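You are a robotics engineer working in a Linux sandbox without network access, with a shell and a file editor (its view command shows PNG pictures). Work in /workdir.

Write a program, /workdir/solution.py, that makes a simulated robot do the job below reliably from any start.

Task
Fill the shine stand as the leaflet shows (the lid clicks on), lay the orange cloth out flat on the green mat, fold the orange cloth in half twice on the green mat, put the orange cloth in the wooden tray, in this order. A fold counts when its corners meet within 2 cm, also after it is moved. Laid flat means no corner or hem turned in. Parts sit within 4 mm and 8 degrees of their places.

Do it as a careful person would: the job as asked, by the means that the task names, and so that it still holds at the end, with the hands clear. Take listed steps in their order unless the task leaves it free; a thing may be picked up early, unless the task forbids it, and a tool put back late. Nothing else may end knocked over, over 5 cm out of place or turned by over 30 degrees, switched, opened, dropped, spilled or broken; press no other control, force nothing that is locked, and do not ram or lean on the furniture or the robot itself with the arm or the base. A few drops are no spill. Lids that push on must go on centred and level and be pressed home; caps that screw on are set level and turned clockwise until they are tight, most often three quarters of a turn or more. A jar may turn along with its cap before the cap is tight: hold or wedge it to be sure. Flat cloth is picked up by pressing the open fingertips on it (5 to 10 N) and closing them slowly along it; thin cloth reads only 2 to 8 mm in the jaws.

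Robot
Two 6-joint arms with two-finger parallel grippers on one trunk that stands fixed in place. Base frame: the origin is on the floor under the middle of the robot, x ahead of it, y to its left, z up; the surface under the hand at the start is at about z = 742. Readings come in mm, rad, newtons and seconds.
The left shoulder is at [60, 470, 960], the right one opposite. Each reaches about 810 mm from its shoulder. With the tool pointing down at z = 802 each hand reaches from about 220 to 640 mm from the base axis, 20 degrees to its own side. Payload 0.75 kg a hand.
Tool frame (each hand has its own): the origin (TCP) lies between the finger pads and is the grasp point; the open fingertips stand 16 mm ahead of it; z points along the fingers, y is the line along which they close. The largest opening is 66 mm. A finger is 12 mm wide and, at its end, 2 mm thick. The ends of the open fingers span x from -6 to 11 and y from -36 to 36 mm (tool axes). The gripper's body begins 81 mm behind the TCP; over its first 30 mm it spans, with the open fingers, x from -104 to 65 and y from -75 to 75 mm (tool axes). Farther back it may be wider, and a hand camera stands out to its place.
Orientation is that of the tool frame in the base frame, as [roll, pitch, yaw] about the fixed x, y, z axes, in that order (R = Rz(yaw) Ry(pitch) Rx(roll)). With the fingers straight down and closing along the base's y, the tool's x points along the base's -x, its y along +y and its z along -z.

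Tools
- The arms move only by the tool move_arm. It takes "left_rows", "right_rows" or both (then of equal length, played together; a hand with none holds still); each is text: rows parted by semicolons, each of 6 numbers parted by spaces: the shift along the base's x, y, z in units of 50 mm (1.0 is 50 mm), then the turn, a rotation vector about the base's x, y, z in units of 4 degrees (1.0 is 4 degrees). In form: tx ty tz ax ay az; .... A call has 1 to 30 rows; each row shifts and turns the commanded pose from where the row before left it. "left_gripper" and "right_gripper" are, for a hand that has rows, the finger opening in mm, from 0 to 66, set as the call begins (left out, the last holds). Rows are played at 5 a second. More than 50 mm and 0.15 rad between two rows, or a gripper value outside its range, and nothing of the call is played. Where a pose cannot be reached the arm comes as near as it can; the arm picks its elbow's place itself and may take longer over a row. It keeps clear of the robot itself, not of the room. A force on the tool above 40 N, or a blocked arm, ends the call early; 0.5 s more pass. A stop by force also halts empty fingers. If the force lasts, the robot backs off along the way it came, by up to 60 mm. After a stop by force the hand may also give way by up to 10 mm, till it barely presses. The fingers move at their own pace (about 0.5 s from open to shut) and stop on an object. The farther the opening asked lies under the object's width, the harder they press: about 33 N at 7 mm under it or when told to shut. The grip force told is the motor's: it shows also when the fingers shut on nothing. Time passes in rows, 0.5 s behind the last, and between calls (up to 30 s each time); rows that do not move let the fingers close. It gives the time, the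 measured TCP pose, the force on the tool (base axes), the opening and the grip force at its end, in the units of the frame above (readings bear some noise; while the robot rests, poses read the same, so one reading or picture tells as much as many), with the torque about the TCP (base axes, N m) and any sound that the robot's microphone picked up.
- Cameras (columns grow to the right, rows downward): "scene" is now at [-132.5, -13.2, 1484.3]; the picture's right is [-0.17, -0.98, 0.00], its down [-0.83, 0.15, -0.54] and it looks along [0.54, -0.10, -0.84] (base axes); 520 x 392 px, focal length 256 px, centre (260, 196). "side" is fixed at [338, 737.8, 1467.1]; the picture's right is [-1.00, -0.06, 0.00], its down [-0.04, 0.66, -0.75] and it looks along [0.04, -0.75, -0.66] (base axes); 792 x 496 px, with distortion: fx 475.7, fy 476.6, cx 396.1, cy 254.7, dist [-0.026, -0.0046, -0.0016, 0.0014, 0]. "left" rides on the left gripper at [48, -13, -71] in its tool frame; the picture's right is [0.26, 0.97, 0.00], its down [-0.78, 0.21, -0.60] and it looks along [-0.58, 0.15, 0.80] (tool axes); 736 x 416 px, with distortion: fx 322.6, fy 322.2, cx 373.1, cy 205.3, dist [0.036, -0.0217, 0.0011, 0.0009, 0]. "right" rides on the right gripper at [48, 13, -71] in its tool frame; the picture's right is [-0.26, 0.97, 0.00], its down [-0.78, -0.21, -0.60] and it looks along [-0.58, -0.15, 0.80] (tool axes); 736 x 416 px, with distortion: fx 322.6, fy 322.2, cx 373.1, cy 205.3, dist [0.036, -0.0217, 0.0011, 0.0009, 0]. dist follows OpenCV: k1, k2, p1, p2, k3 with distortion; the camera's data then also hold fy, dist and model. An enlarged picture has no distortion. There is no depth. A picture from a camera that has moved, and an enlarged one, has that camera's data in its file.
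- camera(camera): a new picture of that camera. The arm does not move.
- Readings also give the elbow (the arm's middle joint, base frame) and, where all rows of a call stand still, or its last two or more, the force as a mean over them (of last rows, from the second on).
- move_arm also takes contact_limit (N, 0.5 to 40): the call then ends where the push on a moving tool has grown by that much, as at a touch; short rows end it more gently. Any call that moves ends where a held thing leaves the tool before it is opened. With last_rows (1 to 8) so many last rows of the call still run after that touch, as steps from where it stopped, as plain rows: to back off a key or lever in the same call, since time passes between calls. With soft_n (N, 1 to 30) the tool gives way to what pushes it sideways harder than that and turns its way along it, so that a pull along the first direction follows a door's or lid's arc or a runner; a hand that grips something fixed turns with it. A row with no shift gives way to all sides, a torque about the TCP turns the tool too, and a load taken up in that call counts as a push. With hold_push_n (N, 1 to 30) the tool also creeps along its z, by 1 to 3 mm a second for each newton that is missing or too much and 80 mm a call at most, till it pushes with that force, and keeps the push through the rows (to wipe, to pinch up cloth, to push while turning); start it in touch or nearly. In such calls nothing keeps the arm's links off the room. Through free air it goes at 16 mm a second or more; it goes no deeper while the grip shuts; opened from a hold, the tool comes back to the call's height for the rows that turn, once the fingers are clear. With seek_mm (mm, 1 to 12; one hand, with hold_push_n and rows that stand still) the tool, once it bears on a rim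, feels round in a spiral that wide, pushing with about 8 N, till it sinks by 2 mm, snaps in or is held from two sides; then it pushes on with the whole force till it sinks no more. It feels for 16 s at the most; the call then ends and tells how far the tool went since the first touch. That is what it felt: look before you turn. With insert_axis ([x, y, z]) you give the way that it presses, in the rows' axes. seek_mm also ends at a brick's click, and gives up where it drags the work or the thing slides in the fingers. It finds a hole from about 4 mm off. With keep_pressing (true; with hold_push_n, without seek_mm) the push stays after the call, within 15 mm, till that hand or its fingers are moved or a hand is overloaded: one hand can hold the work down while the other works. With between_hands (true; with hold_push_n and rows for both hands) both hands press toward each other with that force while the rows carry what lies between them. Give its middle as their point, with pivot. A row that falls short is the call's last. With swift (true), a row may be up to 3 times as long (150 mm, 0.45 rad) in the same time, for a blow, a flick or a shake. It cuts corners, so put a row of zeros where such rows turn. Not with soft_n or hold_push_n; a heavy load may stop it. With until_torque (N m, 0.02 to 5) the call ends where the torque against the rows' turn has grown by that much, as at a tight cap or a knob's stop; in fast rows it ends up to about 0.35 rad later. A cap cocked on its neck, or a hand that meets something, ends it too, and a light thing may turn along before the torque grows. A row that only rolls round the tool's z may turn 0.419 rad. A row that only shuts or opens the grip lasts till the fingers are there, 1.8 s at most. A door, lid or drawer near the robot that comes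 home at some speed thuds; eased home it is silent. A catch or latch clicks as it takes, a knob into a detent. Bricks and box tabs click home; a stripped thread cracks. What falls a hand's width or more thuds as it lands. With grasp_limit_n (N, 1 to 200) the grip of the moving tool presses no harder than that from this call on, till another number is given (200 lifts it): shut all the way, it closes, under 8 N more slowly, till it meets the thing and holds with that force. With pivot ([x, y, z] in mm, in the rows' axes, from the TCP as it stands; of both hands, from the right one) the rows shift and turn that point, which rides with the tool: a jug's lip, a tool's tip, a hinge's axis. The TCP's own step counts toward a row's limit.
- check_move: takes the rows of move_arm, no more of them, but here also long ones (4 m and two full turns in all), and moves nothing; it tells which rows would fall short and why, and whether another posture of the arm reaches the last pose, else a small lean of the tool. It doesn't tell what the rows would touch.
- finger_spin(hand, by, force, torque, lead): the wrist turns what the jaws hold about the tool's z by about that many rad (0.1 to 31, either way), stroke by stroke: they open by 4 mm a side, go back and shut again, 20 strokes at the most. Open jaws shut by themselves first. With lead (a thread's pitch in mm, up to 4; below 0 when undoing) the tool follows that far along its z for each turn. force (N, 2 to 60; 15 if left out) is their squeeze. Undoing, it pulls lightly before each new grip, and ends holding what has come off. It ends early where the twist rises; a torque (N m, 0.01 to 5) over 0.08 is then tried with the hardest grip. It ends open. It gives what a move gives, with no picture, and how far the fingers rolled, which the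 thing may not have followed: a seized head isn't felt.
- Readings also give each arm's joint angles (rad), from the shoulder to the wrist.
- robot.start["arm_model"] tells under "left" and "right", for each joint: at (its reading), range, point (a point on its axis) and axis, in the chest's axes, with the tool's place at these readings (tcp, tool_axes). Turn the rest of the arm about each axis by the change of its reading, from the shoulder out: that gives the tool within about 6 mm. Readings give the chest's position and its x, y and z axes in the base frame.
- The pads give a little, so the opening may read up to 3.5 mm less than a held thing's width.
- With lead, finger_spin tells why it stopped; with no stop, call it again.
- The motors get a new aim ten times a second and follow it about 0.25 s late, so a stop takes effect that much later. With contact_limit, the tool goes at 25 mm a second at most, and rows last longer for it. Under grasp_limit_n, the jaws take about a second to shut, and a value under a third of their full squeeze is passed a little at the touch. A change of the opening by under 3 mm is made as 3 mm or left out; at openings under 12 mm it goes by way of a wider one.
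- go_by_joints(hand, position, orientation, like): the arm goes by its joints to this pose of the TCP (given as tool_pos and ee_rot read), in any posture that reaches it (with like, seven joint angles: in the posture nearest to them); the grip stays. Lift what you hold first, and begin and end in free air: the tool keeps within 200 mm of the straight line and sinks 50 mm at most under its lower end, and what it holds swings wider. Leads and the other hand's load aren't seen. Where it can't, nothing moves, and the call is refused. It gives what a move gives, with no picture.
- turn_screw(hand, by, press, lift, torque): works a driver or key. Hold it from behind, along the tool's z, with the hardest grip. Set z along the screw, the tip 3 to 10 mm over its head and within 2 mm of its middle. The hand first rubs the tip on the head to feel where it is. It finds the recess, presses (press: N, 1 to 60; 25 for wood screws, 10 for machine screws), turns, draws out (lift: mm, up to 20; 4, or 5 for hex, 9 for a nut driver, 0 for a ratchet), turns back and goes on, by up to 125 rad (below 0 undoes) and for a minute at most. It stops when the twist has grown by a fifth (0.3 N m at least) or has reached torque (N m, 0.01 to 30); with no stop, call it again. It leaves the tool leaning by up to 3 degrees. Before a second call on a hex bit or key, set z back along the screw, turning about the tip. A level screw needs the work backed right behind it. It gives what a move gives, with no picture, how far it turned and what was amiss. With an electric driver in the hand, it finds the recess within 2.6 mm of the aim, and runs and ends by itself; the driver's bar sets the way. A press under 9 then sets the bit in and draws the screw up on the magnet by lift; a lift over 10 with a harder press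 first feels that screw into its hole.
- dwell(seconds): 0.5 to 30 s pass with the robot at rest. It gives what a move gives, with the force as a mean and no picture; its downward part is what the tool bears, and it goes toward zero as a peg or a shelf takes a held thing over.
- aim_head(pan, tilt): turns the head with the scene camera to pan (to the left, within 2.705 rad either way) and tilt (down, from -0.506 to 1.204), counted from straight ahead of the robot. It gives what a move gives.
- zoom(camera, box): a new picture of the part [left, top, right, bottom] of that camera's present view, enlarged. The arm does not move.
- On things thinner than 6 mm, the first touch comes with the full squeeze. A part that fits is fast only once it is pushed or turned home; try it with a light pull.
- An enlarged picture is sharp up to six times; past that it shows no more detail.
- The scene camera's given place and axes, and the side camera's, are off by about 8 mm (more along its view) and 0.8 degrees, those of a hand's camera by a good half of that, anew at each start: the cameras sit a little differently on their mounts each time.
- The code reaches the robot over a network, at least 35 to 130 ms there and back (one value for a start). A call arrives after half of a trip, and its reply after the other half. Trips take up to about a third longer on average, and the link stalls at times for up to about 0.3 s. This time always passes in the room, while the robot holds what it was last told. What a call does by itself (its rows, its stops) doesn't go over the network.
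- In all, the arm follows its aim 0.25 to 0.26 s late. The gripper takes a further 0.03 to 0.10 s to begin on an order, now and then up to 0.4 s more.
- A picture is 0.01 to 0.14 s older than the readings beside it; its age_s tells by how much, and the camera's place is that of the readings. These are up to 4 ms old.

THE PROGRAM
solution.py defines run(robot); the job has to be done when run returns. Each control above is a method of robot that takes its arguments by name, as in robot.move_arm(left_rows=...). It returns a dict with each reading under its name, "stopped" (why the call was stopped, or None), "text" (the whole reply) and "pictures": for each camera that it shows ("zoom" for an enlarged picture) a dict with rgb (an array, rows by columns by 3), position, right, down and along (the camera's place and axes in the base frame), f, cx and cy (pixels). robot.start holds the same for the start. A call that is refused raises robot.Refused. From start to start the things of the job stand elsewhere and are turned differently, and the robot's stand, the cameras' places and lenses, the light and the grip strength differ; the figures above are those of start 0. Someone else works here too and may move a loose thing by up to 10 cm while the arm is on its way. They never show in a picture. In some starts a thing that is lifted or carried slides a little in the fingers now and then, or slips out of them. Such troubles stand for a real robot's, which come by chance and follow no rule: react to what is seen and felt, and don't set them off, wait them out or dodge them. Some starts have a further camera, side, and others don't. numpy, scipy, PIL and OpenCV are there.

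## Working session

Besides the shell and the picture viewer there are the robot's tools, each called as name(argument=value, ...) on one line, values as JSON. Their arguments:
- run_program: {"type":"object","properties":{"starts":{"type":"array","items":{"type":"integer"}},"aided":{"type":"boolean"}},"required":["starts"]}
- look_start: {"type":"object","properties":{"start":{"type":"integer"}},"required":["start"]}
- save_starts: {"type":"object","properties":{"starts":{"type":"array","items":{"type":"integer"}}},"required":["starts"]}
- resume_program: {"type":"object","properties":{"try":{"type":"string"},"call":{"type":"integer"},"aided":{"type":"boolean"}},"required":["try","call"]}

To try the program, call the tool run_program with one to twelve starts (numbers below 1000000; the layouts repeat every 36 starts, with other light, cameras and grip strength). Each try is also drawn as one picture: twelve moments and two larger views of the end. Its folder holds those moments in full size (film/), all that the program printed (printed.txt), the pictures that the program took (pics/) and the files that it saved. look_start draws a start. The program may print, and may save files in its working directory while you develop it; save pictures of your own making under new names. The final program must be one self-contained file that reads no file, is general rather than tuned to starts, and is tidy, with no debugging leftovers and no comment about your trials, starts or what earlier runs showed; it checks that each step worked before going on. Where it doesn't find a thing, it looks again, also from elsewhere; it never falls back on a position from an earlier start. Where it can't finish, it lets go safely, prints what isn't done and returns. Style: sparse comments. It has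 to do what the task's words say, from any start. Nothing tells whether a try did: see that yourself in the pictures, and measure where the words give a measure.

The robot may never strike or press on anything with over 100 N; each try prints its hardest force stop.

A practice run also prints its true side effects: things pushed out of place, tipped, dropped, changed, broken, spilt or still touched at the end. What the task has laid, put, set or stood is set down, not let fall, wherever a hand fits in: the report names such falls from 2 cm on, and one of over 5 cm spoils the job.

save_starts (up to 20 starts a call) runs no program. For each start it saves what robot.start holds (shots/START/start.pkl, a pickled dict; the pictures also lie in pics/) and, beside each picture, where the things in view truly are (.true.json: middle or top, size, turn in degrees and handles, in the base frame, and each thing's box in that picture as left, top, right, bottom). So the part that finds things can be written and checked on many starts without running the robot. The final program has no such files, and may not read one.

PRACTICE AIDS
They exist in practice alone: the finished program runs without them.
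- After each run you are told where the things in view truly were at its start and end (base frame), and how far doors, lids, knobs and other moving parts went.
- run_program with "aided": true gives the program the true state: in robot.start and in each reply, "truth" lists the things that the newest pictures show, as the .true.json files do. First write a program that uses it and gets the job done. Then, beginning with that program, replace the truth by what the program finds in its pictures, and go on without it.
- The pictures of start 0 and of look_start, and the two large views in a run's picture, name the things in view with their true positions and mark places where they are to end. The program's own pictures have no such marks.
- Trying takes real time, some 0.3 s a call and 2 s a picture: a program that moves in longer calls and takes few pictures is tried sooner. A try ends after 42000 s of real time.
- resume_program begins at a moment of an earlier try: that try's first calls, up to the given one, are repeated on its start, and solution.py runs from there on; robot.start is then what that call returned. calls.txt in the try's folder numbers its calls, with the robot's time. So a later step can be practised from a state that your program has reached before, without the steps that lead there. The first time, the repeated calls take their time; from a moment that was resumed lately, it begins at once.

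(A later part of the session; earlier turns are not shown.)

View /workdir/tmp/m0.png

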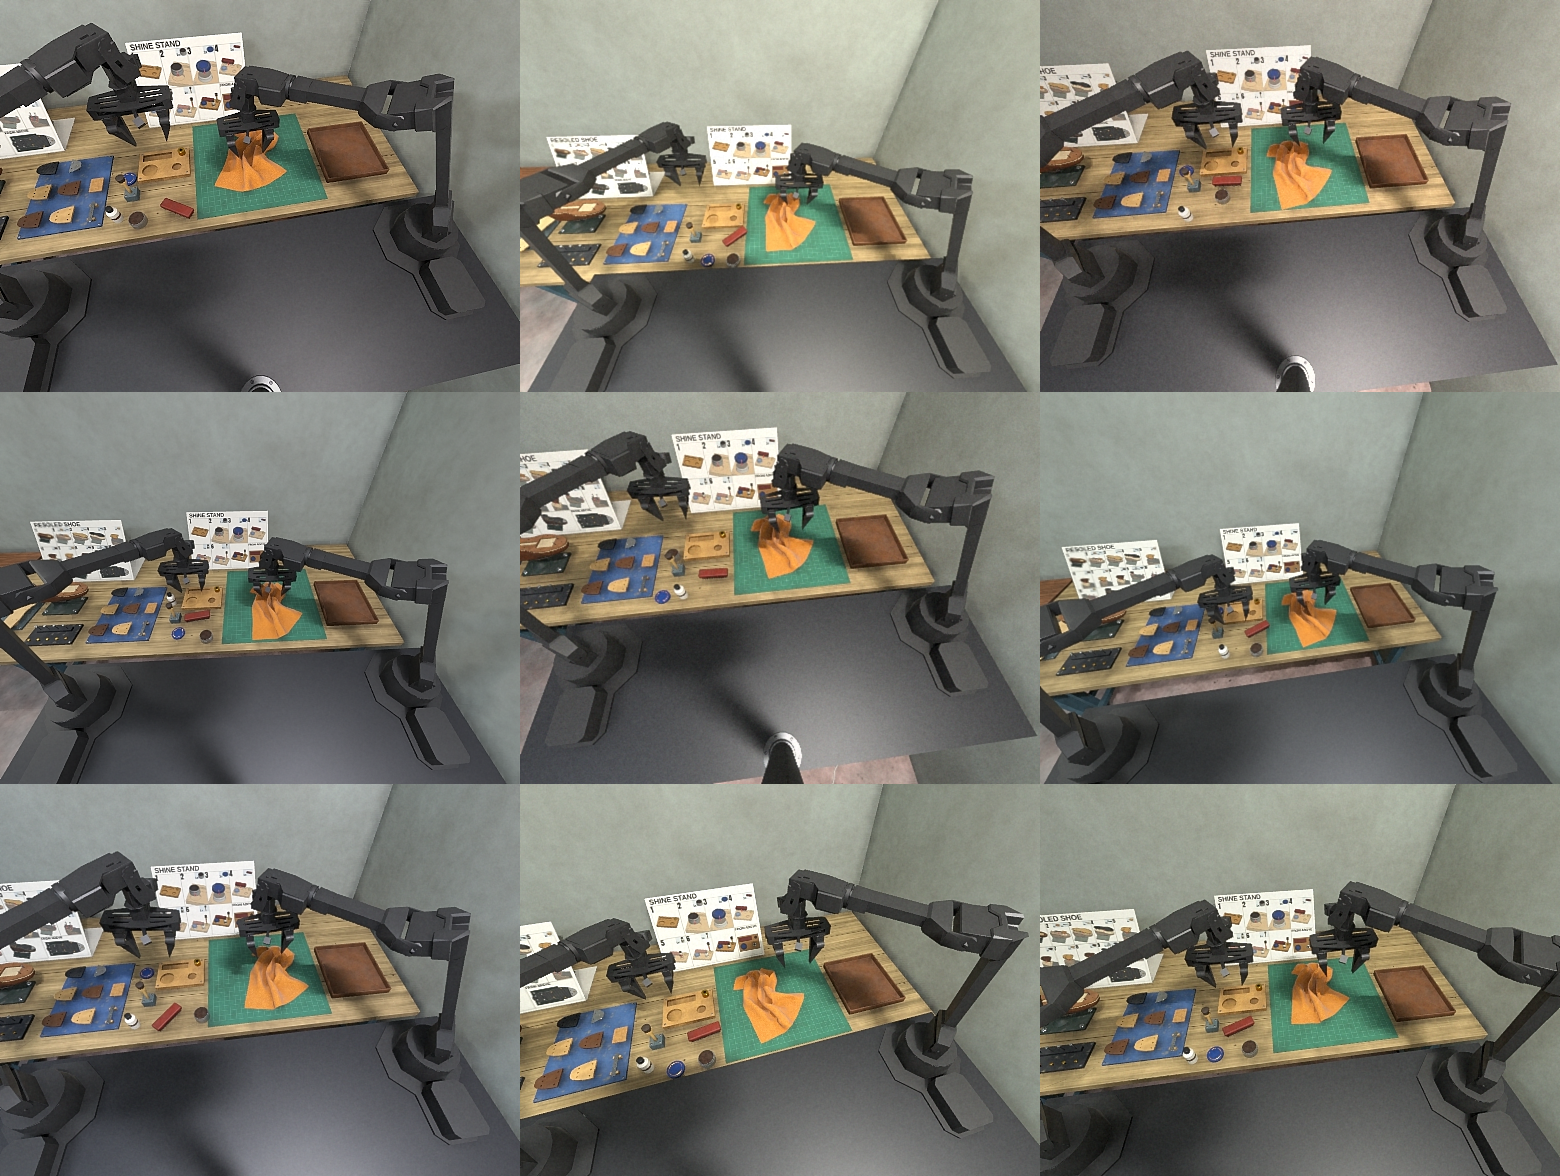

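View /workdir/tmp/m1.png

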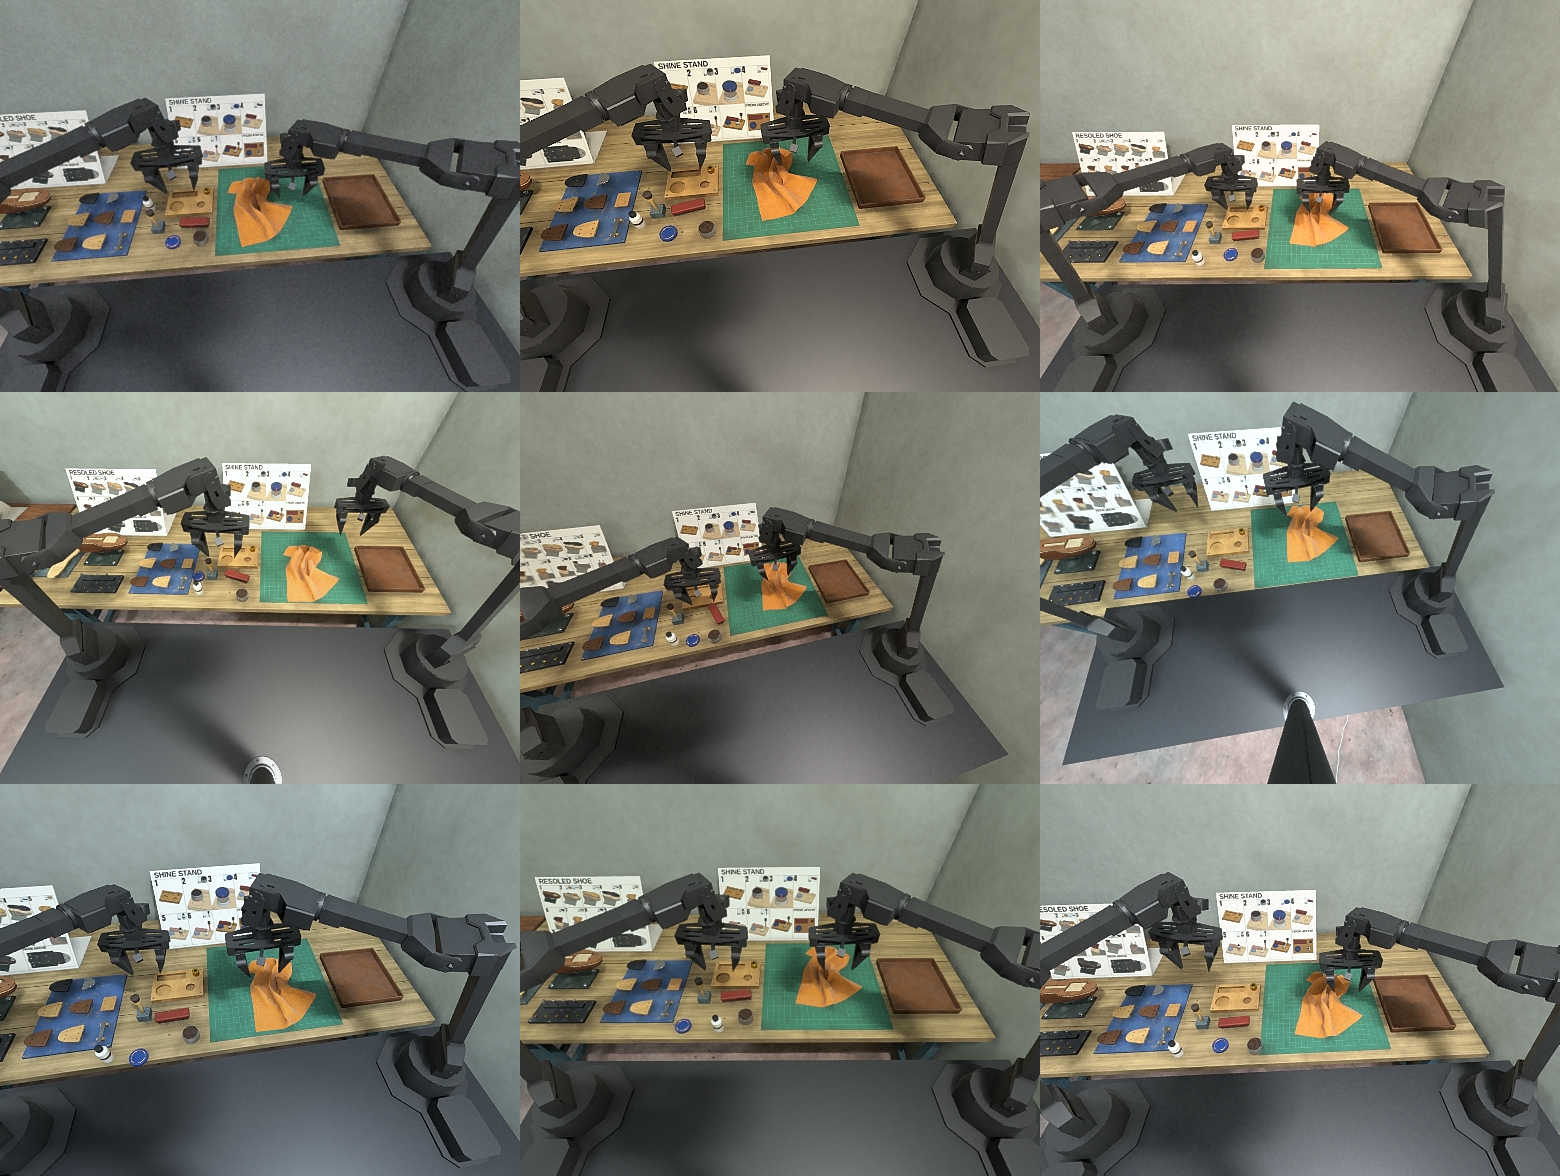

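```bash
cd /workdir
cat > solution.py <<'E'
import numpy as np, time, os, pickle
def run(robot):
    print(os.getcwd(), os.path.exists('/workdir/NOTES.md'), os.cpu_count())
    def show(r,t0):
        print(round(time.time()-t0,1), r['t'], r['left_tool_pos'], r['left_ee_rot'], r['left_force'], r['left_opening'], r['stopped'], list(r.get('pictures',{})))
    def mv(rows,**k):
        t0=time.time(); r=robot.move_arm(left_rows=rows,**k); show(r,t0); return r
    r=mv('0 0 0 0 0 0'); print(r['text']); print(r.keys())
    mv('0 0 0 0 0 0')
    mv('1 0 0 0 0 0;1 0 0 0 0 0')
    mv('0 0 0 0 0 0')
    mv('0 0 -1 0 0 0;0 0 -1 0 0 0')
    mv('0 0 0 0 0 0')
    for i in range(6): mv('0.02 0 0 0 0 0')
    for i in range(6): mv('-0.02 0 0 0 0 0')
    for i in range(6): mv('0 0 0.04 0 0 0')
    for i in range(6): mv('0 0 -0.04 0 0 0')
    print(robot.check_move(left_rows='4 -8 -4 0 0 0')['text'])
    print(robot.check_move(left_rows='1 0 0 0 0 0'))
    t0=time.time(); r=robot.camera(camera='left'); print(time.time()-t0, r['text'], r.keys(), {k:v for k,v in r['pictures']['left'].items() if k!='rgb'})
    t0=time.time(); r=robot.zoom(camera='left',box=[184,104,552,312]); print(time.time()-t0, r['text'], {k:v for k,v in r['pictures']['zoom'].items() if k!='rgb'})
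    t0=time.time(); r=robot.go_by_joints(hand='left',position=[400,250,950],orientation=[np.pi,0,np.pi]); show(r,t0)
    t0=time.time(); r=robot.aim_head(pan=0,tilt=0.9); show(r,t0)
    t0=time.time(); a=np.random.rand(1000,1000); a@a; print(time.time()-t0)
E
```

```text
(no output)
```

run_program(starts=[0])

```text
start 0: the program ran to its end; ended at 27 s after 36 calls; force stops 0; side effects: none; picture: runs/003_start0/film.png
truly, at the start (base frame, mm): small wax tin middle [300.0, 303.0, 754.0], turned -103.0 degrees; white lotion bottle middle [324.0, 372.0, 775.0], turned -62.0 degrees; red shine brush middle [318.0, 179.0, 755.0], turned 57.0 degrees; dauber middle [405.0, 330.0, 797.0], turned -90.0 degrees; blue tin lid middle [480.0, 353.0, 745.0], turned -23.0 degrees; orange cloth middle [514.0, -100.0, 753.0], its own corners [[633.0, -42.0, 745.0], [636.0, -200.0, 743.0], [414.0, -211.0, 743.0], [396.0, 55.0, 743.0]], 52% lying open; green mat top [495.0, -100.0, 742.0], turned -90.0 degrees; wooden tray top [465.0, -450.0, 745.0], turned -90.0 degrees; steel shank middle [355.0, 450.0, 762.0], turned 0.0 degrees
truly, at the end (base frame, mm): small wax tin middle [300.0, 303.0, 754.0], turned -103.0 degrees; white lotion bottle middle [324.0, 372.0, 775.0], turned -62.0 degrees; red shine brush middle [318.0, 179.0, 755.0], turned 57.0 degrees; dauber middle [405.0, 330.0, 797.0], turned -90.0 degrees; blue tin lid middle [480.0, 353.0, 745.0], turned -23.0 degrees; orange cloth middle [514.0, -100.0, 753.0], its own corners [[633.0, -42.0, 745.0], [636.0, -200.0, 743.0], [414.0, -211.0, 743.0], [396.0, 55.0, 743.0]], 52% lying open; green mat top [495.0, -100.0, 742.0], turned -90.0 degrees; wooden tray top [465.0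, -450.0, 745.0], turned -90.0 degrees; steel shank middle [355.0, 450.0, 762.0], turned 0.0 degrees; cork filler middle [460.0, 450.0, 762.0], turned 0.0 degrees; pale heel lift middle [355.0, 541.0, 763.0], turned -90.0 degrees; dark heel lift middle [460.0, 541.0, 763.0], turned -90.0 degrees; steel toe plate middle [566.0, 538.0, 761.0], turned -90.0 degrees; dark heel lift middle [355.0, 636.0, 763.0], turned -90.0 degrees; pale heel lift middle [460.0, 636.0, 763.0], turned -90.0 degrees
3.14] [-0.5, -0.3, -1.1] 65.9 None []
1.1 12.5 [418.2, 161.3, 970.2] [3.124, -0.025, 3.14] [5.1, -4.1, 0.2] 65.9 None []
1.0 13.3 [417.7, 162.0, 969.6] [3.122, -0.024, 3.14] [6.0, -5.0, 1.1] 65.9 None []
0.9 14.1 [417.7, 162.0, 969.6] [3.122, -0.024, 3.14] [5.6, -3.9, 0.8] 65.9 None []
1.0 14.9 [416.8, 162.4, 969.2] [3.123, -0.026, 3.14] [6.4, -5.3, 1.3] 65.9 None []
1.0 15.7 [416.5, 162.6, 969.3] [3.121, -0.028, 3.14] [3.5, -0.7, -1.7] 65.9 None []
1.1 16.5 [415.3, 163.1, 969.5] [3.117, -0.033, 3.14] [-0.1, -0.1, -2.2] 65.9 None []
1.2 17.3 [414.9, 163.2, 970.3] [3.115, -0.033, 3.14] [0.0, 0.4, -2.3] 65.9 None []
1.0 18.1 [415.1, 163.0, 972.6] [3.115, -0.033, 3.14] [-0.3, 1.2, -2.4] 65.9 None []
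1.0 18.9 [414.6, 163.3, 973.4] [3.114, -0.035, 3.14] [1.3, 1.3, -4.0] 65.9 None []
0.9 19.7 [414.8, 163.1, 976.1] [3.114, -0.035, 3.14] [0.7, 0.7, -2.7] 65.9 None []
1.0 20.5 [415.0, 162.8, 976.4] [3.115, -0.033, 3.14] [0.7, -1.8, -0.6] 65.9 None []
1.1 21.3 [416.6, 161.5, 976.1] [3.122, -0.026, 3.14] [3.9, -3.8, 1.2] 65.9 None []
1.0 22.1 [417.0, 161.0, 976.0] [3.126, -0.023, 3.14] [4.2, -3.5, 0.8] 65.9 None []
1.1 22.9 [416.8, 161.0, 973.8] [3.124, -0.023, 3.14] [4.2, -4.2, 0.9] 65.9 None []
1.2 23.7 [416.2, 161.3, 972.4] [3.124, -0.023, 3.14] [5.1, -4.3, 0.4] 65.9 None []
1.1 24.5 [417.0, 160.9, 971.5] [3.128, -0.019, 3.14] [3.7, -2.9, 0.6] 65.9 None []
left hand would fall short: row 1 (row 1: the arm is stretched; short by 360.0 mm and 0.0 rad; no clear posture reaches the last pose from here)
{'stopped': None, 'text': 'every row is in reach', 'every row is in reach': '', 'pictures': {}}
0.9891517162322998 taken dict_keys(['stopped', 'text', 'taken', 'pictures']) {'position': array([ 370.9,  147.9, 1043.2]), 'right': array([-0.2533,  0.9672,  0.0191]), 'down': array([0.7885, 0.1949, 0.5834]), 'along': array([ 0.5604,  0.1628, -0.812 ]), 'f': 322.6, 'cx': 373.1, 'cy': 205.3, 'fy': 322.2, 'dist': array([ 0.036 , -0.0217,  0.0011,  0.0009,  0.    ]), 'model': 'radial', 'age_s': 0.066}
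0.7850852012634277 2.00 times; it has an f, cx and cy of its own {'position': array([ 370.9,  147.9, 1043.2]), 'right': array([-0.2533,  0.9672,  0.0191]), 'down': array([0.7885, 0.1949, 0.5833]), 'along': array([ 0.5604,  0.1628, -0.812 ]), 'f': 646.6, 'cx': 378.4, 'cy': 202.8, 'age_s': 0.087}
1.7 26.1 [398.6, 249.1, 938.8] [3.128, -0.026, -3.141] [4.9, -3.2, 0.5] 65.9 None []
1.4 27.4 [398.5, 249.4, 938.8] [3.128, -0.026, -3.141] [4.2, -2.1, -0.7] 65.9 None []
0.0923147201538086
```

```bash
cd /workdir; cat $(ls -d runs/* | tail -1)/printed.txt
```

```text
/workdir/runs/003_start0 True 2
1.3 0.8 [316.1, 159.6, 1076.0] [3.126, -0.014, 3.138] [1.8, -1.5, 1.9] 65.9 None []
t: 0.8
left_tool_pos: [316.1, 159.6, 1076.0]
left_ee_rot: [3.126, -0.014, 3.138]
left_force: [1.8, -1.5, 1.9]
left_mean force: [1.09, -1.18, 1.2]
left_wrist_torque: [0.11, 0.04, 0.03]
left_opening: 65.9
left_grasp_force: 0.0
left_joint angles: [0.881, 0.166, 0.0, 1.307, 0.002, 1.689, 0.876]
left_elbow: [129.1, 387.1, 1246.1]
right_tool_pos: [344.3, -70.1, 959.5]
right_ee_rot: [-3.122, -0.014, -3.136]
right_force: [0.8, 1.7, 0.6]
right_mean force: [0.61, 1.19, 0.7]
right_wrist_torque: [-0.04, 0.02, 0.0]
right_opening: 65.9
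right_grasp_force: 0.0
right_joint angles: [0.953, 0.506, 0.0, 1.18, 0.002, 1.48, 0.946]
right_elbow: [174.0, -308.9, 1194.0]
left joints allow a turn about the tool's z of: [3.84, -2.094]
chest position: [-0.1, -0.1, 960.0]
chest axes: [[1.0, 0.0, 0.0], [0.0, 1.0, 0.0], [0.0, 0.0, 1.0]]
head pan, tilt: [-0.175, 0.995]
dict_keys(['stopped', 'text', 't', 'left_tool_pos', 'left_ee_rot', 'left_force', 'left_mean force', 'left_wrist_torque', 'left_opening', 'left_grasp_force', 'left_joint angles', 'left_elbow', 'right_tool_pos', 'right_ee_rot', 'right_force', 'right_mean force', 'right_wrist_torque', 'right_opening', 'right_grasp_force', 'right_joint angles', 'right_elbow', "left joints allow a turn about the tool's z of", 'chest position', 'chest axes', 'head pan, tilt', 'pictures'])
1.1 1.6 [316.1, 159.6, 1075.9] [3.126, -0.014, 3.138] [0.7, -1.8, 0.8] 65.9 None []
1.6 2.7 [416.6, 162.4, 1072.7] [3.129, -0.017, -3.14] [-6.9, 4.3, -3.5] 65.9 None []
1.0 3.5 [416.6, 162.3, 1072.8] [3.129, -0.017, -3.14] [-5.3, 3.9, -3.1] 65.9 None []
1.5 4.5 [419.1, 160.1, 971.8] [3.128, -0.021, -3.14] [3.4, -2.7, 0.6] 65.9 None []
1.4 5.3 [419.1, 160.3, 970.6] [3.128, -0.019, -3.14] [4.1, -3.3, 0.3] 65.9 None []
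1.5 6.1 [419.2, 160.2, 970.5] [3.128, -0.019, -3.14] [2.9, -3.2, 2.1] 65.9 None []
1.1 6.9 [419.1, 160.3, 970.5] [3.128, -0.019, -3.14] [3.2, -2.5, 1.1] 65.9 None []
1.0 7.7 [418.7, 160.7, 970.5] [3.126, -0.023, -3.142] [-0.1, -0.5, -0.5] 65.9 None []
1.0 8.5 [418.2, 161.1, 970.5] [3.124, -0.025, -3.142] [1.0, 0.0, -1.0] 65.9 None []
1.0 9.3 [418.2, 161.1, 970.6] [3.124, -0.025, -3.142] [-0.6, -0.7, -1.5] 65.9 None []
1.2 10.1 [418.3, 161.1, 970.7] [3.124, -0.025, 3.14] [-1.2, 0.9, -2.2] 65.9 None []
1.0 10.9 [418.2, 161.2, 970.8] [3.124, -0.025, 3.14] [0.2, 0.7, -1.3] 65.9 None []
1.4 11.7 [418.3, 161.2, 970.9] [3.124, -0.025, 3.14] [-0.5, -0.3, -1.1] 65.9 None []
1.1 12.5 [418.2, 161.3, 970.2] [3.124, -0.025, 3.14] [5.1, -4.1, 0.2] 65.9 None []
1.0 13.3 [417.7, 162.0, 969.6] [3.122, -0.024, 3.14] [6.0, -5.0, 1.1] 65.9 None []
0.9 14.1 [417.7, 162.0, 969.6] [3.122, -0.024, 3.14] [5.6, -3.9, 0.8] 65.9 None []
1.0 14.9 [416.8, 162.4, 969.2] [3.123, -0.026, 3.14] [6.4, -5.3, 1.3] 65.9 None []
1.0 15.7 [416.5, 162.6, 969.3] [3.121, -0.028, 3.14] [3.5, -0.7, -1.7] 65.9 None []
1.1 16.5 [415.3, 163.1, 969.5] [3.117, -0.033, 3.14] [-0.1, -0.1, -2.2] 65.9 None []
1.2 17.3 [414.9, 163.2, 970.3] [3.115, -0.033, 3.14] [0.0, 0.4, -2.3] 65.9 None []
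1.0 18.1 [415.1, 163.0, 972.6] [3.115, -0.033, 3.14] [-0.3, 1.2, -2.4] 65.9 None []
1.0 18.9 [414.6, 163.3, 973.4] [3.114, -0.035, 3.14] [1.3, 1.3, -4.0] 65.9 None []
0.9 19.7 [414.8, 163.1, 976.1] [3.114, -0.035, 3.14] [0.7, 0.7, -2.7] 65.9 None []
1.0 20.5 [415.0, 162.8, 976.4] [3.115, -0.033, 3.14] [0.7, -1.8, -0.6] 65.9 None []
1.1 21.3 [416.6, 161.5, 976.1] [3.122, -0.026, 3.14] [3.9, -3.8, 1.2] 65.9 None []
1.0 22.1 [417.0, 161.0, 976.0] [3.126, -0.023, 3.14] [4.2, -3.5, 0.8] 65.9 None []
1.1 22.9 [416.8, 161.0, 973.8] [3.124, -0.023, 3.14] [4.2, -4.2, 0.9] 65.9 None []
1.2 23.7 [416.2, 161.3, 972.4] [3.124, -0.023, 3.14] [5.1, -4.3, 0.4] 65.9 None []
1.1 24.5 [417.0, 160.9, 971.5] [3.128, -0.019, 3.14] [3.7, -2.9, 0.6] 65.9 None []
left hand would fall short: row 1 (row 1: the arm is stretched; short by 360.0 mm and 0.0 rad; no clear posture reaches the last pose from here)
{'stopped': None, 'text': 'every row is in reach', 'every row is in reach': '', 'pictures': {}}
0.9891517162322998 taken dict_keys(['stopped', 'text', 'taken', 'pictures']) {'position': array([ 370.9,  147.9, 1043.2]), 'right': array([-0.2533,  0.9672,  0.0191]), 'down': array([0.7885, 0.1949, 0.5834]), 'along': array([ 0.5604,  0.1628, -0.812 ]), 'f': 322.6, 'cx': 373.1, 'cy': 205.3, 'fy': 322.2, 'dist': array([ 0.036 , -0.0217,  0.0011,  0.0009,  0.    ]), 'model': 'radial', 'age_s': 0.066}
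0.7850852012634277 2.00 times; it has an f, cx and cy of its own {'position': array([ 370.9,  147.9, 1043.2]), 'right': array([-0.2533,  0.9672,  0.0191]), 'down': array([0.7885, 0.1949, 0.5833]), 'along': array([ 0.5604,  0.1628, -0.812 ]), 'f': 646.6, 'cx': 378.4, 'cy': 202.8, 'age_s': 0.087}
1.7 26.1 [398.6, 249.1, 938.8] [3.128, -0.026, -3.141] [4.9, -3.2, 0.5] 65.9 None []
1.4 27.4 [398.5, 249.4, 938.8] [3.128, -0.026, -3.141] [4.2, -2.1, -0.7] 65.9 None []
0.0923147201538086
```

```bash
cd /workdir; mkdir -p dev; cat > dev/kin.py <<'E'
import numpy as np
from scipy.spatial.transform import Rotation as Rot
SH={'left':np.array([60.,470,960]),'right':np.array([60.,-470,960])}
def rx(a): c,s=np.cos(a),np.sin(a); return np.array([[1,0,0],[0,c,-s],[0,s,c]])
def ry(a): c,s=np.cos(a),np.sin(a); return np.array([[c,0,s],[0,1,0],[-s,0,c]])
def rz(a): c,s=np.cos(a),np.sin(a); return np.array([[c,-s,0],[s,c,0],[0,0,1]])
def rv(R): return Rot.from_matrix(R).as_rotvec()
def ex(v): return Rot.from_rotvec(v).as_matrix()
def eul(e): return Rot.from_euler('xyz',e).as_matrix()
DOWN=np.diag([-1.,1,-1])
def q6(r,h): q=r[h+'_joint angles']; return np.array(q[:2]+q[3:])
L=[59.55,300,300,200.]
def fk(h,q,L=L):
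    m=-1 if h=='left' else 1
    R=rz(m*q[0])@ry(q[1]); p=SH[h]+R@[L[0],0,L[1]]
    R=R@ry(q[2]); p=p+R@[0,0,L[2]]
    R=R@rz(m*q[3])@ry(q[4])@rz(m*q[5]); p=p+R@[0,0,L[3]]
    return p,R
def ik(h,p,R,q):
    q=np.array(q,float)
    for i in range(30):
        p0,R0=fk(h,q); e=np.r_[p-p0,200*rv(R@R0.T)]
        if np.abs(e).max()<1e-3: break
        J=np.zeros((6,6))
        for k in range(6):
            d=q.copy(); d[k]+=1e-5; p1,R1=fk(h,d); J[:,k]=np.r_[p1-p0,200*rv(R1@R0.T)]/1e-5
        s=np.linalg.solve(J.T@J+1*np.eye(6),J.T@e); q+=s*min(1,.3/np.abs(s).max())
    return q
def ori(h,p,yaw,lean=0):
    a=np.arctan2(p[1]-SH[h][1],p[0]-SH[h][0])
    return rz(a)@ry(-np.radians(lean))@rz(np.radians(yaw)-a)@DOWN
E
cat > dev/lib0.py <<'E'
import time,pickle
from kin import *
class B:
    def __init__(s,robot):
        s.robot=robot; s.r=robot.start; s.log=[]; s.pics=[]
        s.cmd={h:s.pose(h) for h in SH}
    def pose(s,h): return np.array(s.r[h+'_tool_pos']),eul(s.r[h+'_ee_rot'])
    def joints(s,h,p,R):
        s.r=s.robot.go_by_joints(hand=h,position=list(map(float,p)),orientation=list(Rot.from_matrix(R).as_euler('xyz')))
        s.cmd[h]=(np.array(p,float),R); s.rec('j',[h])
    def rec(s,tag,hs): s.log.append(dict(tag=tag,hs=hs,cmd=dict(s.cmd),r={k:v for k,v in s.r.items() if k!='pictures'}))
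    def path(s,paths,tag='',**k):
        n=len(next(iter(paths.values())))
        for i in range(0,n,30):
            a={}
            for h,w in paths.items():
                p0,R0=s.cmd[h]; rows=[]
                for p,R in w[i:i+30]:
                    rows.append(' '.join('%.5f'%v for v in np.r_[(np.array(p)-p0)/50,np.degrees(rv(R@R0.T))/4])); p0,R0=np.array(p,float),R
                a[h+'_rows']=';'.join(rows); s.cmd[h]=(p0,R0)
            s.r=s.robot.move_arm(**a,**k); s.rec(tag,list(paths))
            if s.r['stopped']: print('stopped',s.r['stopped']); break
        return s.r
    def line(s,h,p,R,n):
        p0,R0=s.cmd[h]; w=rv(R@R0.T)
        return [(p0+(np.array(p)-p0)*t,ex(w*t)@R0) for t in np.arange(1,n+1)/n]
    def go(s,goals,step=40,tag='',n=1,**k):
        for h,(p,R) in goals.items():
            p0,R0=s.cmd[h]; n=max(n,int(np.ceil(np.linalg.norm(p-p0)/step)),int(np.ceil(np.linalg.norm(rv(R@R0.T))/.14)))
        return s.path({h:s.line(h,p,R,n) for h,(p,R) in goals.items()},tag,**k)
    def pic(s,c,box=None):
        r=s.robot.camera(camera=c) if box is None else s.robot.zoom(camera=c,box=box)
        p=r['pictures'][c if box is None else 'zoom']
        s.pics.append(dict(cam=c,pic=p,truth=r.get('truth'),cmd=dict(s.cmd),r={k:v for k,v in s.r.items() if k!='pictures'})); return r
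    def save(s): pickle.dump(dict(log=s.log,pics=s.pics),open('data.pkl','wb'))
E
cat > solution.py <<'E'
import sys; sys.path.insert(0,'/workdir/dev')
from lib0 import *
def run(robot):
    b=B(robot); rng=np.random.default_rng(1)
    for h in SH:
        p,R=fk(h,q6(b.r,h)); print(p-b.pose(h)[0], rv(R@b.pose(h)[1].T))
    T={t['name']:t for t in robot.start['truth']}; m=np.array(T['green mat']['top'])
    try:
        p=np.array([250,600,1050.]); b.joints('left',p,ori('left',p,30))
        p=np.array([300,-520,1050.]); b.joints('right',p,ori('right',p,0))
        b.r=robot.aim_head(pan=0,tilt=0.87)
        r=b.pic('scene'); c=r['pictures']['scene']
        def box(P,w):
            d=P-c['position']; u=c['cx']+c['f']*(d@c['right'])/(d@c['along']); v=c['cy']+c['f']*(d@c['down'])/(d@c['along']); w=w*c['f']/(d@c['along'])
            return [u-w,v-w*.75,u+w,v+w*.75]
        b.pic('scene',box(m,300)); b.pic('scene',box(m+[-50,350,0],250)); b.pic('scene',box(m+[20,330,0],150))
        b.pic('scene',box(m+[-130,130,0],150))
        h='right'
        for i in range(24):
            p=m+[rng.uniform(-200,50),rng.uniform(-200,50),rng.uniform(90,220)]
            d=np.hypot(*(p-SH[h])[:2]); lean=max(rng.uniform(-10,35),np.degrees(np.arcsin(np.clip((d-520)/200,-1,1))))
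            yaw=rng.uniform(-50,90)
            b.go({h:(p,ori(h,p,yaw,lean))},tag='big'); b.pic(h)
        p=m+[-170,-150,100]; R=ori(h,p,0)
        b.go({h:(p,R)},tag='big'); q=ik(h,p,R,q6(b.r,h))
        for j in range(6):
            for s in [.03,-.008,-.008,-.008,-.008,-.008,.01]:
                q[j]+=s; b.go({h:fk(h,q)},tag='s%d'%j)
        for o in (66,50,30,10,0):
            b.go({h:b.cmd[h]},right_gripper=o); b.pic(h)
        p=np.array([300,-520,1050.]); b.go({h:(p,ori(h,p,0))})
        h='left'
        for i in range(14):
            p=m+[rng.uniform(-220,-50),rng.uniform(200,330),rng.uniform(150,220)]
            d=np.hypot(*(p-SH[h])[:2]); lean=max(rng.uniform(-10,20),np.degrees(np.arcsin(np.clip((d-520)/200,-1,1))))
            yaw=rng.uniform(-100,-10)
            b.go({h:(p,ori(h,p,yaw,lean))},tag='big'); b.pic(h)
        for o in (66,50,30,10,0):
            b.go({h:b.cmd[h]},left_gripper=o); b.pic(h)
    finally: b.save()
E
```

```text
(no output)
```

run_program(starts=[0,1,5], aided=true)

```text
start 0: the program ran to its end; ended at 133 s after 148 calls; force stops 0; side effects: none; picture: runs/004_start0/film.png
truly, at the start (base frame, mm): small wax tin middle [300.0, 303.0, 754.0], turned -103.0 degrees; white lotion bottle middle [324.0, 372.0, 775.0], turned -62.0 degrees; red shine brush middle [318.0, 179.0, 755.0], turned 57.0 degrees; dauber middle [405.0, 330.0, 797.0], turned -90.0 degrees; blue tin lid middle [480.0, 353.0, 745.0], turned -23.0 degrees; orange cloth middle [514.0, -100.0, 753.0], its own corners [[633.0, -42.0, 745.0], [636.0, -200.0, 743.0], [414.0, -211.0, 743.0], [396.0, 55.0, 743.0]], 52% lying open; green mat top [495.0, -100.0, 742.0], turned -90.0 degrees; wooden tray top [465.0, -450.0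, 745.0], turned -90.0 degrees; steel shank middle [355.0, 450.0, 762.0], turned 0.0 degrees
truly, at the end (base frame, mm): small wax tin middle [300.0, 303.0, 754.0], turned -103.0 degrees; white lotion bottle middle [324.0, 372.0, 775.0], turned -62.0 degrees; red shine brush middle [318.0, 179.0, 755.0], turned 57.0 degrees; dauber middle [405.0, 330.0, 797.0], turned -90.0 degrees; blue tin lid middle [480.0, 353.0, 745.0], turned -23.0 degrees; orange cloth middle [514.0, -100.0, 753.0], its own corners [[633.0, -42.0, 745.0], [636.0, -200.0, 743.0], [414.0, -211.0, 743.0], [396.0, 55.0, 743.0]], 52% lying open; green mat top [495.0, -100.0, 742.0], turned -90.0 degrees; wooden tray top [465.0, -450.0, 745.0], turned -90.0 degrees; steel shank middle [355.0, 450.0, 762.0], turned 0.0 degrees; cork filler middle [460.0, 450.0, 762.0], turned 0.0 degrees; pale heel lift middle [355.0, 541.0, 763.0], turned -90.0 degrees; wooden tray middle [465.0, -450.0, 753.0], turned -90.0 degrees; dark heel lift middle [460.0, 541.0, 763.0], turned -90.0 degrees; dark heel lift middle [355.0, 636.0, 763.0], turned -90.0 degrees
[-0.02801398 -0.09263696 -0.62151926] [ 0.00162278  0.00033826 -0.00130685]
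[-0.44307237  0.0087197  -0.47073988] [-0.00083646  0.00144015  0.0012541 ]

start 1: the program ran to its end; ended at 128 s after 148 calls; force stops 0; side effects: none; picture: runs/004_start1/film.png
truly, at the start (base frame, mm): small wax tin middle [241.0, 160.0, 754.0], turned 138.0 degrees; white lotion bottle middle [260.0, 334.0, 775.0], turned 57.0 degrees; red shine brush middle [347.0, 161.0, 756.0], turned 128.0 degrees; dauber middle [355.0, 330.0, 797.0], turned -90.0 degrees; blue tin lid middle [252.0, 263.0, 745.0], turned 96.0 degrees; orange cloth middle [457.0, -59.0, 753.0], its own corners [[545.0, 43.0, 744.0], [607.0, -102.0, 743.0], [417.0, -199.0, 743.0], [280.0, 29.0, 743.0]], 52% lying open; green mat top [445.0, -100.0, 742.0], turned -90.0 degrees; wooden tray top [415.0, -450.0, 745.0], turned -90.0 degrees; cork filler middle [410.0, 450.0, 762.0], turned 0.0 degrees; steel shank middle [305.0, 450.0, 762.0], turned 0.0 degrees; dark heel lift middle [410.0, 541.0, 763.0], turned -90.0 degrees; steel toe plate middle [516.0, 538.0, 761.0], turned -90.0 degrees; pale heel lift middle [305.0, 541.0, 763.0], turned -90.0 degrees; pale heel lift middle [410.0, 636.0, 763.0], turned -90.0 degrees; ribbed top piece middle [515.0, 636.0, 763.0], turned -90.0 degrees; dark heel lift middle [305.0, 636.0, 763.0], turned -90.0 degrees
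truly, at the end (base frame, mm): small wax tin middle [241.0, 160.0, 754.0], turned 138.0 degrees; white lotion bottle middle [260.0, 334.0, 775.0], turned 57.0 degrees; red shine brush middle [347.0, 161.0, 756.0], turned 128.0 degrees; dauber middle [355.0, 330.0, 797.0], turned -90.0 degrees; blue tin lid middle [252.0, 263.0, 745.0], turned 96.0 degrees; orange cloth middle [457.0, -59.0, 753.0], its own corners [[545.0, 43.0, 744.0], [607.0, -102.0, 743.0], [417.0, -199.0, 743.0], [280.0, 29.0, 743.0]], 52% lying open; green mat top [445.0, -100.0, 742.0], turned -90.0 degrees; wooden tray top [415.0, -450.0, 745.0], turned -90.0 degrees; steel shank middle [305.0, 450.0, 762.0], turned 0.0 degrees; cork filler middle [410.0, 450.0, 762.0], turned 0.0 degrees; wooden tray middle [415.0, -450.0, 753.0], turned -90.0 degrees; pale heel lift middle [305.0, 541.0, 763.0], turned -90.0 degrees; dark heel lift middle [410.0, 541.0, 763.0], turned -90.0 degrees; steel toe plate middle [516.0, 538.0, 761.0], turned -90.0 degrees; dark heel lift middle [305.0, 636.0, 763.0], turned -90.0 degrees; pale heel lift middle [410.0, 636.0, 763.0], turned -90.0 degrees
[-0.22811117 -0.01930722  0.13408314] [5.91298428e-05 5.21423968e-04 4.83301988e-04]
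[-0.22765653  0.21703741  0.43364951] [ 0.00167318 -0.00053976  0.0002639 ]

start 5: the program ran to its end; ended at 126 s after 148 calls; force stops 0; side effects: none; picture: runs/004_start5/film.png
truly, at the start (base frame, mm): small wax tin middle [346.0, 110.0, 754.0], turned 154.0 degrees; white lotion bottle middle [350.0, 237.0, 775.0], turned -147.0 degrees; red shine brush middle [446.0, 107.0, 756.0], turned 115.0 degrees; dauber middle [455.0, 280.0, 797.0], turned -90.0 degrees; blue tin lid middle [590.0, 302.0, 745.0], turned -35.0 degrees; orange cloth middle [527.0, -128.0, 753.0], its own corners [[588.0, -11.0, 744.0], [685.0, -136.0, 743.0], [512.0, -275.0, 743.0], [336.0, -83.0, 743.0]], 51% lying open; green mat top [545.0, -150.0, 742.0], turned -90.0 degrees; wooden tray top [515.0, -500.0, 745.0], turned -90.0 degrees; steel shank middle [405.0, 400.0, 762.0], turned 0.0 degrees; cork filler middle [510.0, 400.0, 762.0], turned 0.0 degrees; pale heel lift middle [405.0, 491.0, 763.0], turned -90.0 degrees
truly, at the end (base frame, mm): small wax tin middle [346.0, 110.0, 754.0], turned 154.0 degrees; white lotion bottle middle [350.0, 237.0, 775.0], turned -147.0 degrees; red shine brush middle [446.0, 107.0, 756.0], turned 115.0 degrees; dauber middle [455.0, 280.0, 797.0], turned -90.0 degrees; blue tin lid middle [590.0, 302.0, 745.0], turned -35.0 degrees; orange cloth middle [527.0, -128.0, 753.0], its own corners [[588.0, -11.0, 744.0], [685.0, -136.0, 743.0], [512.0, -275.0, 743.0], [336.0, -83.0, 743.0]], 51% lying open; green mat top [545.0, -150.0, 742.0], turned -90.0 degrees; wooden tray top [515.0, -500.0, 745.0], turned -90.0 degrees; steel shank middle [405.0, 400.0, 762.0], turned 0.0 degrees; cork filler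 middle [510.0, 400.0, 762.0], turned 0.0 degrees; pale heel lift middle [405.0, 491.0, 763.0], turned -90.0 degrees; dark heel lift middle [510.0, 491.0, 763.0], turned -90.0 degrees; wooden tray middle [515.0, -500.0, 753.0], turned -90.0 degrees; steel toe plate middle [616.0, 488.0, 761.0], turned -90.0 degrees; dark heel lift middle [405.0, 586.0, 763.0], turned -90.0 degrees; pale heel lift middle [510.0, 586.0, 763.0], turned -90.0 degrees
[ 0.11085655 -0.15108197 -0.07676907] [-0.00175433  0.00088588 -0.00028353]
[-0.26743104  0.56211711 -0.52918526] [0.00071178 0.00117485 0.00128718]
```

```bash
cd /workdir; ls -la runs/*/data.pkl
```

```text
-rw-r--r-- 1 agent agent 47738846 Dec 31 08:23 runs/004_start0/data.pkl
-rw-r--r-- 1 agent agent 47742231 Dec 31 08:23 runs/004_start1/data.pkl
-rw-r--r-- 1 agent agent 47726690 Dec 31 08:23 runs/004_start5/data.pkl
```

```bash
cd /workdir; df -h . | tail -1; cat > dev/mont.py <<'E'
import sys,glob,numpy as np,cv2
def mont(ims,out,cols=3,w=None,labels=None):
    w=w or max(i.shape[1] for i in ims)
    ims=[cv2.resize(i,(w,int(i.shape[0]*w/i.shape[1])),interpolation=cv2.INTER_AREA) for i in ims]
    h=max(i.shape[0] for i in ims); rows=-(-len(ims)//cols)
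    o=np.zeros((rows*h,cols*w,3),np.uint8)
    for k,i in enumerate(ims):
        if i.ndim==2: i=np.dstack([i]*3)
        i=np.ascontiguousarray(i)
        if labels: cv2.putText(i,str(labels[k]),(4,14),0,.5,(0,0,0),3);cv2.putText(i,str(labels[k]),(4,14),0,.5,(255,255,255),1)
        o[k//cols*h:k//cols*h+i.shape[0],k%cols*w:(k%cols+1)*w]=i
    cv2.imwrite(out,o[...,::-1])
if __name__=='__main__':
    fs=sys.argv[3:]
    mont([cv2.imread(f)[...,::-1] for f in fs],'/workdir/tmp/v.png',int(sys.argv[1]),int(sys.argv[2]),[f.split('runs/')[-1].replace('/pics','').replace('_start','s')[:-4] for f in fs])
E
ls runs/004_start0/pics | grep png | tr '\n' ' '; cd runs/004_start0/pics; python3 /workdir/dev/mont.py 2 700 002*.png 003*.png 004*.png 005*.png
```

```text
/dev/vda        252G  1.7G   80G   3% /
000_left.png 000_right.png 000_scene.png 000_side.png 005_scene.png 006_zoom.png 007_zoom.png 008_zoom.png 009_zoom.png 011_right.png 014_right.png 016_right.png 018_right.png 021_right.png 023_right.png 025_right.png 028_right.png 030_right.png 032_right.png 035_right.png 037_right.png 039_right.png 042_right.png 044_right.png 046_right.png 049_right.png 051_right.png 053_right.png 056_right.png 058_right.png 060_right.png 063_right.png 065_right.png 116_right.png 119_right.png 121_right.png 123_right.png 125_right.png 129_left.png 131_left.png 134_left.png 136_left.png 138_left.png 140_left.png 143_left.png 145_left.png 147_left.png 149_left.png 152_left.png 154_left.png 156_left.png 158_left.png 160_left.png 163_left.png 165_left.png 167_left.png 169_left.png [ WARN:0@0.008] global loadsave.cpp:275 findDecoder imread_('002*.png'): can't open/read file: check file path/integrity
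Traceback (most recent call last):
  File "/workdir/dev/mont.py", line 15, in <module>
    mont([cv2.imread(f)[...,::-1] for f in fs],'/workdir/tmp/v.png',int(sys.argv[1]),int(sys.argv[2]),[f.split('runs/')[-1].replace('/pics','').replace('_start','s')[:-4] for f in fs])
          ~~~~~~~~~~~~~^^^^^^^^^^
TypeError: 'NoneType' object is not subscriptable
```

View /workdir/tmp/v.png

```text
The path /workdir/tmp/v.png does not exist. Please provide a valid path.
```

```bash
cd /workdir/runs/004_start0/pics; python3 /workdir/dev/mont.py 2 700 006_zoom.png 007_zoom.png 008_zoom.png 009_zoom.png; cp /workdir/tmp/v.png /workdir/tmp/v1.png; python3 /workdir/dev/mont.py 2 736 116_right.png 125_right.png 129_left.png 134_left.png 160_left.png 169_left.png
```

```text
(no output)
```

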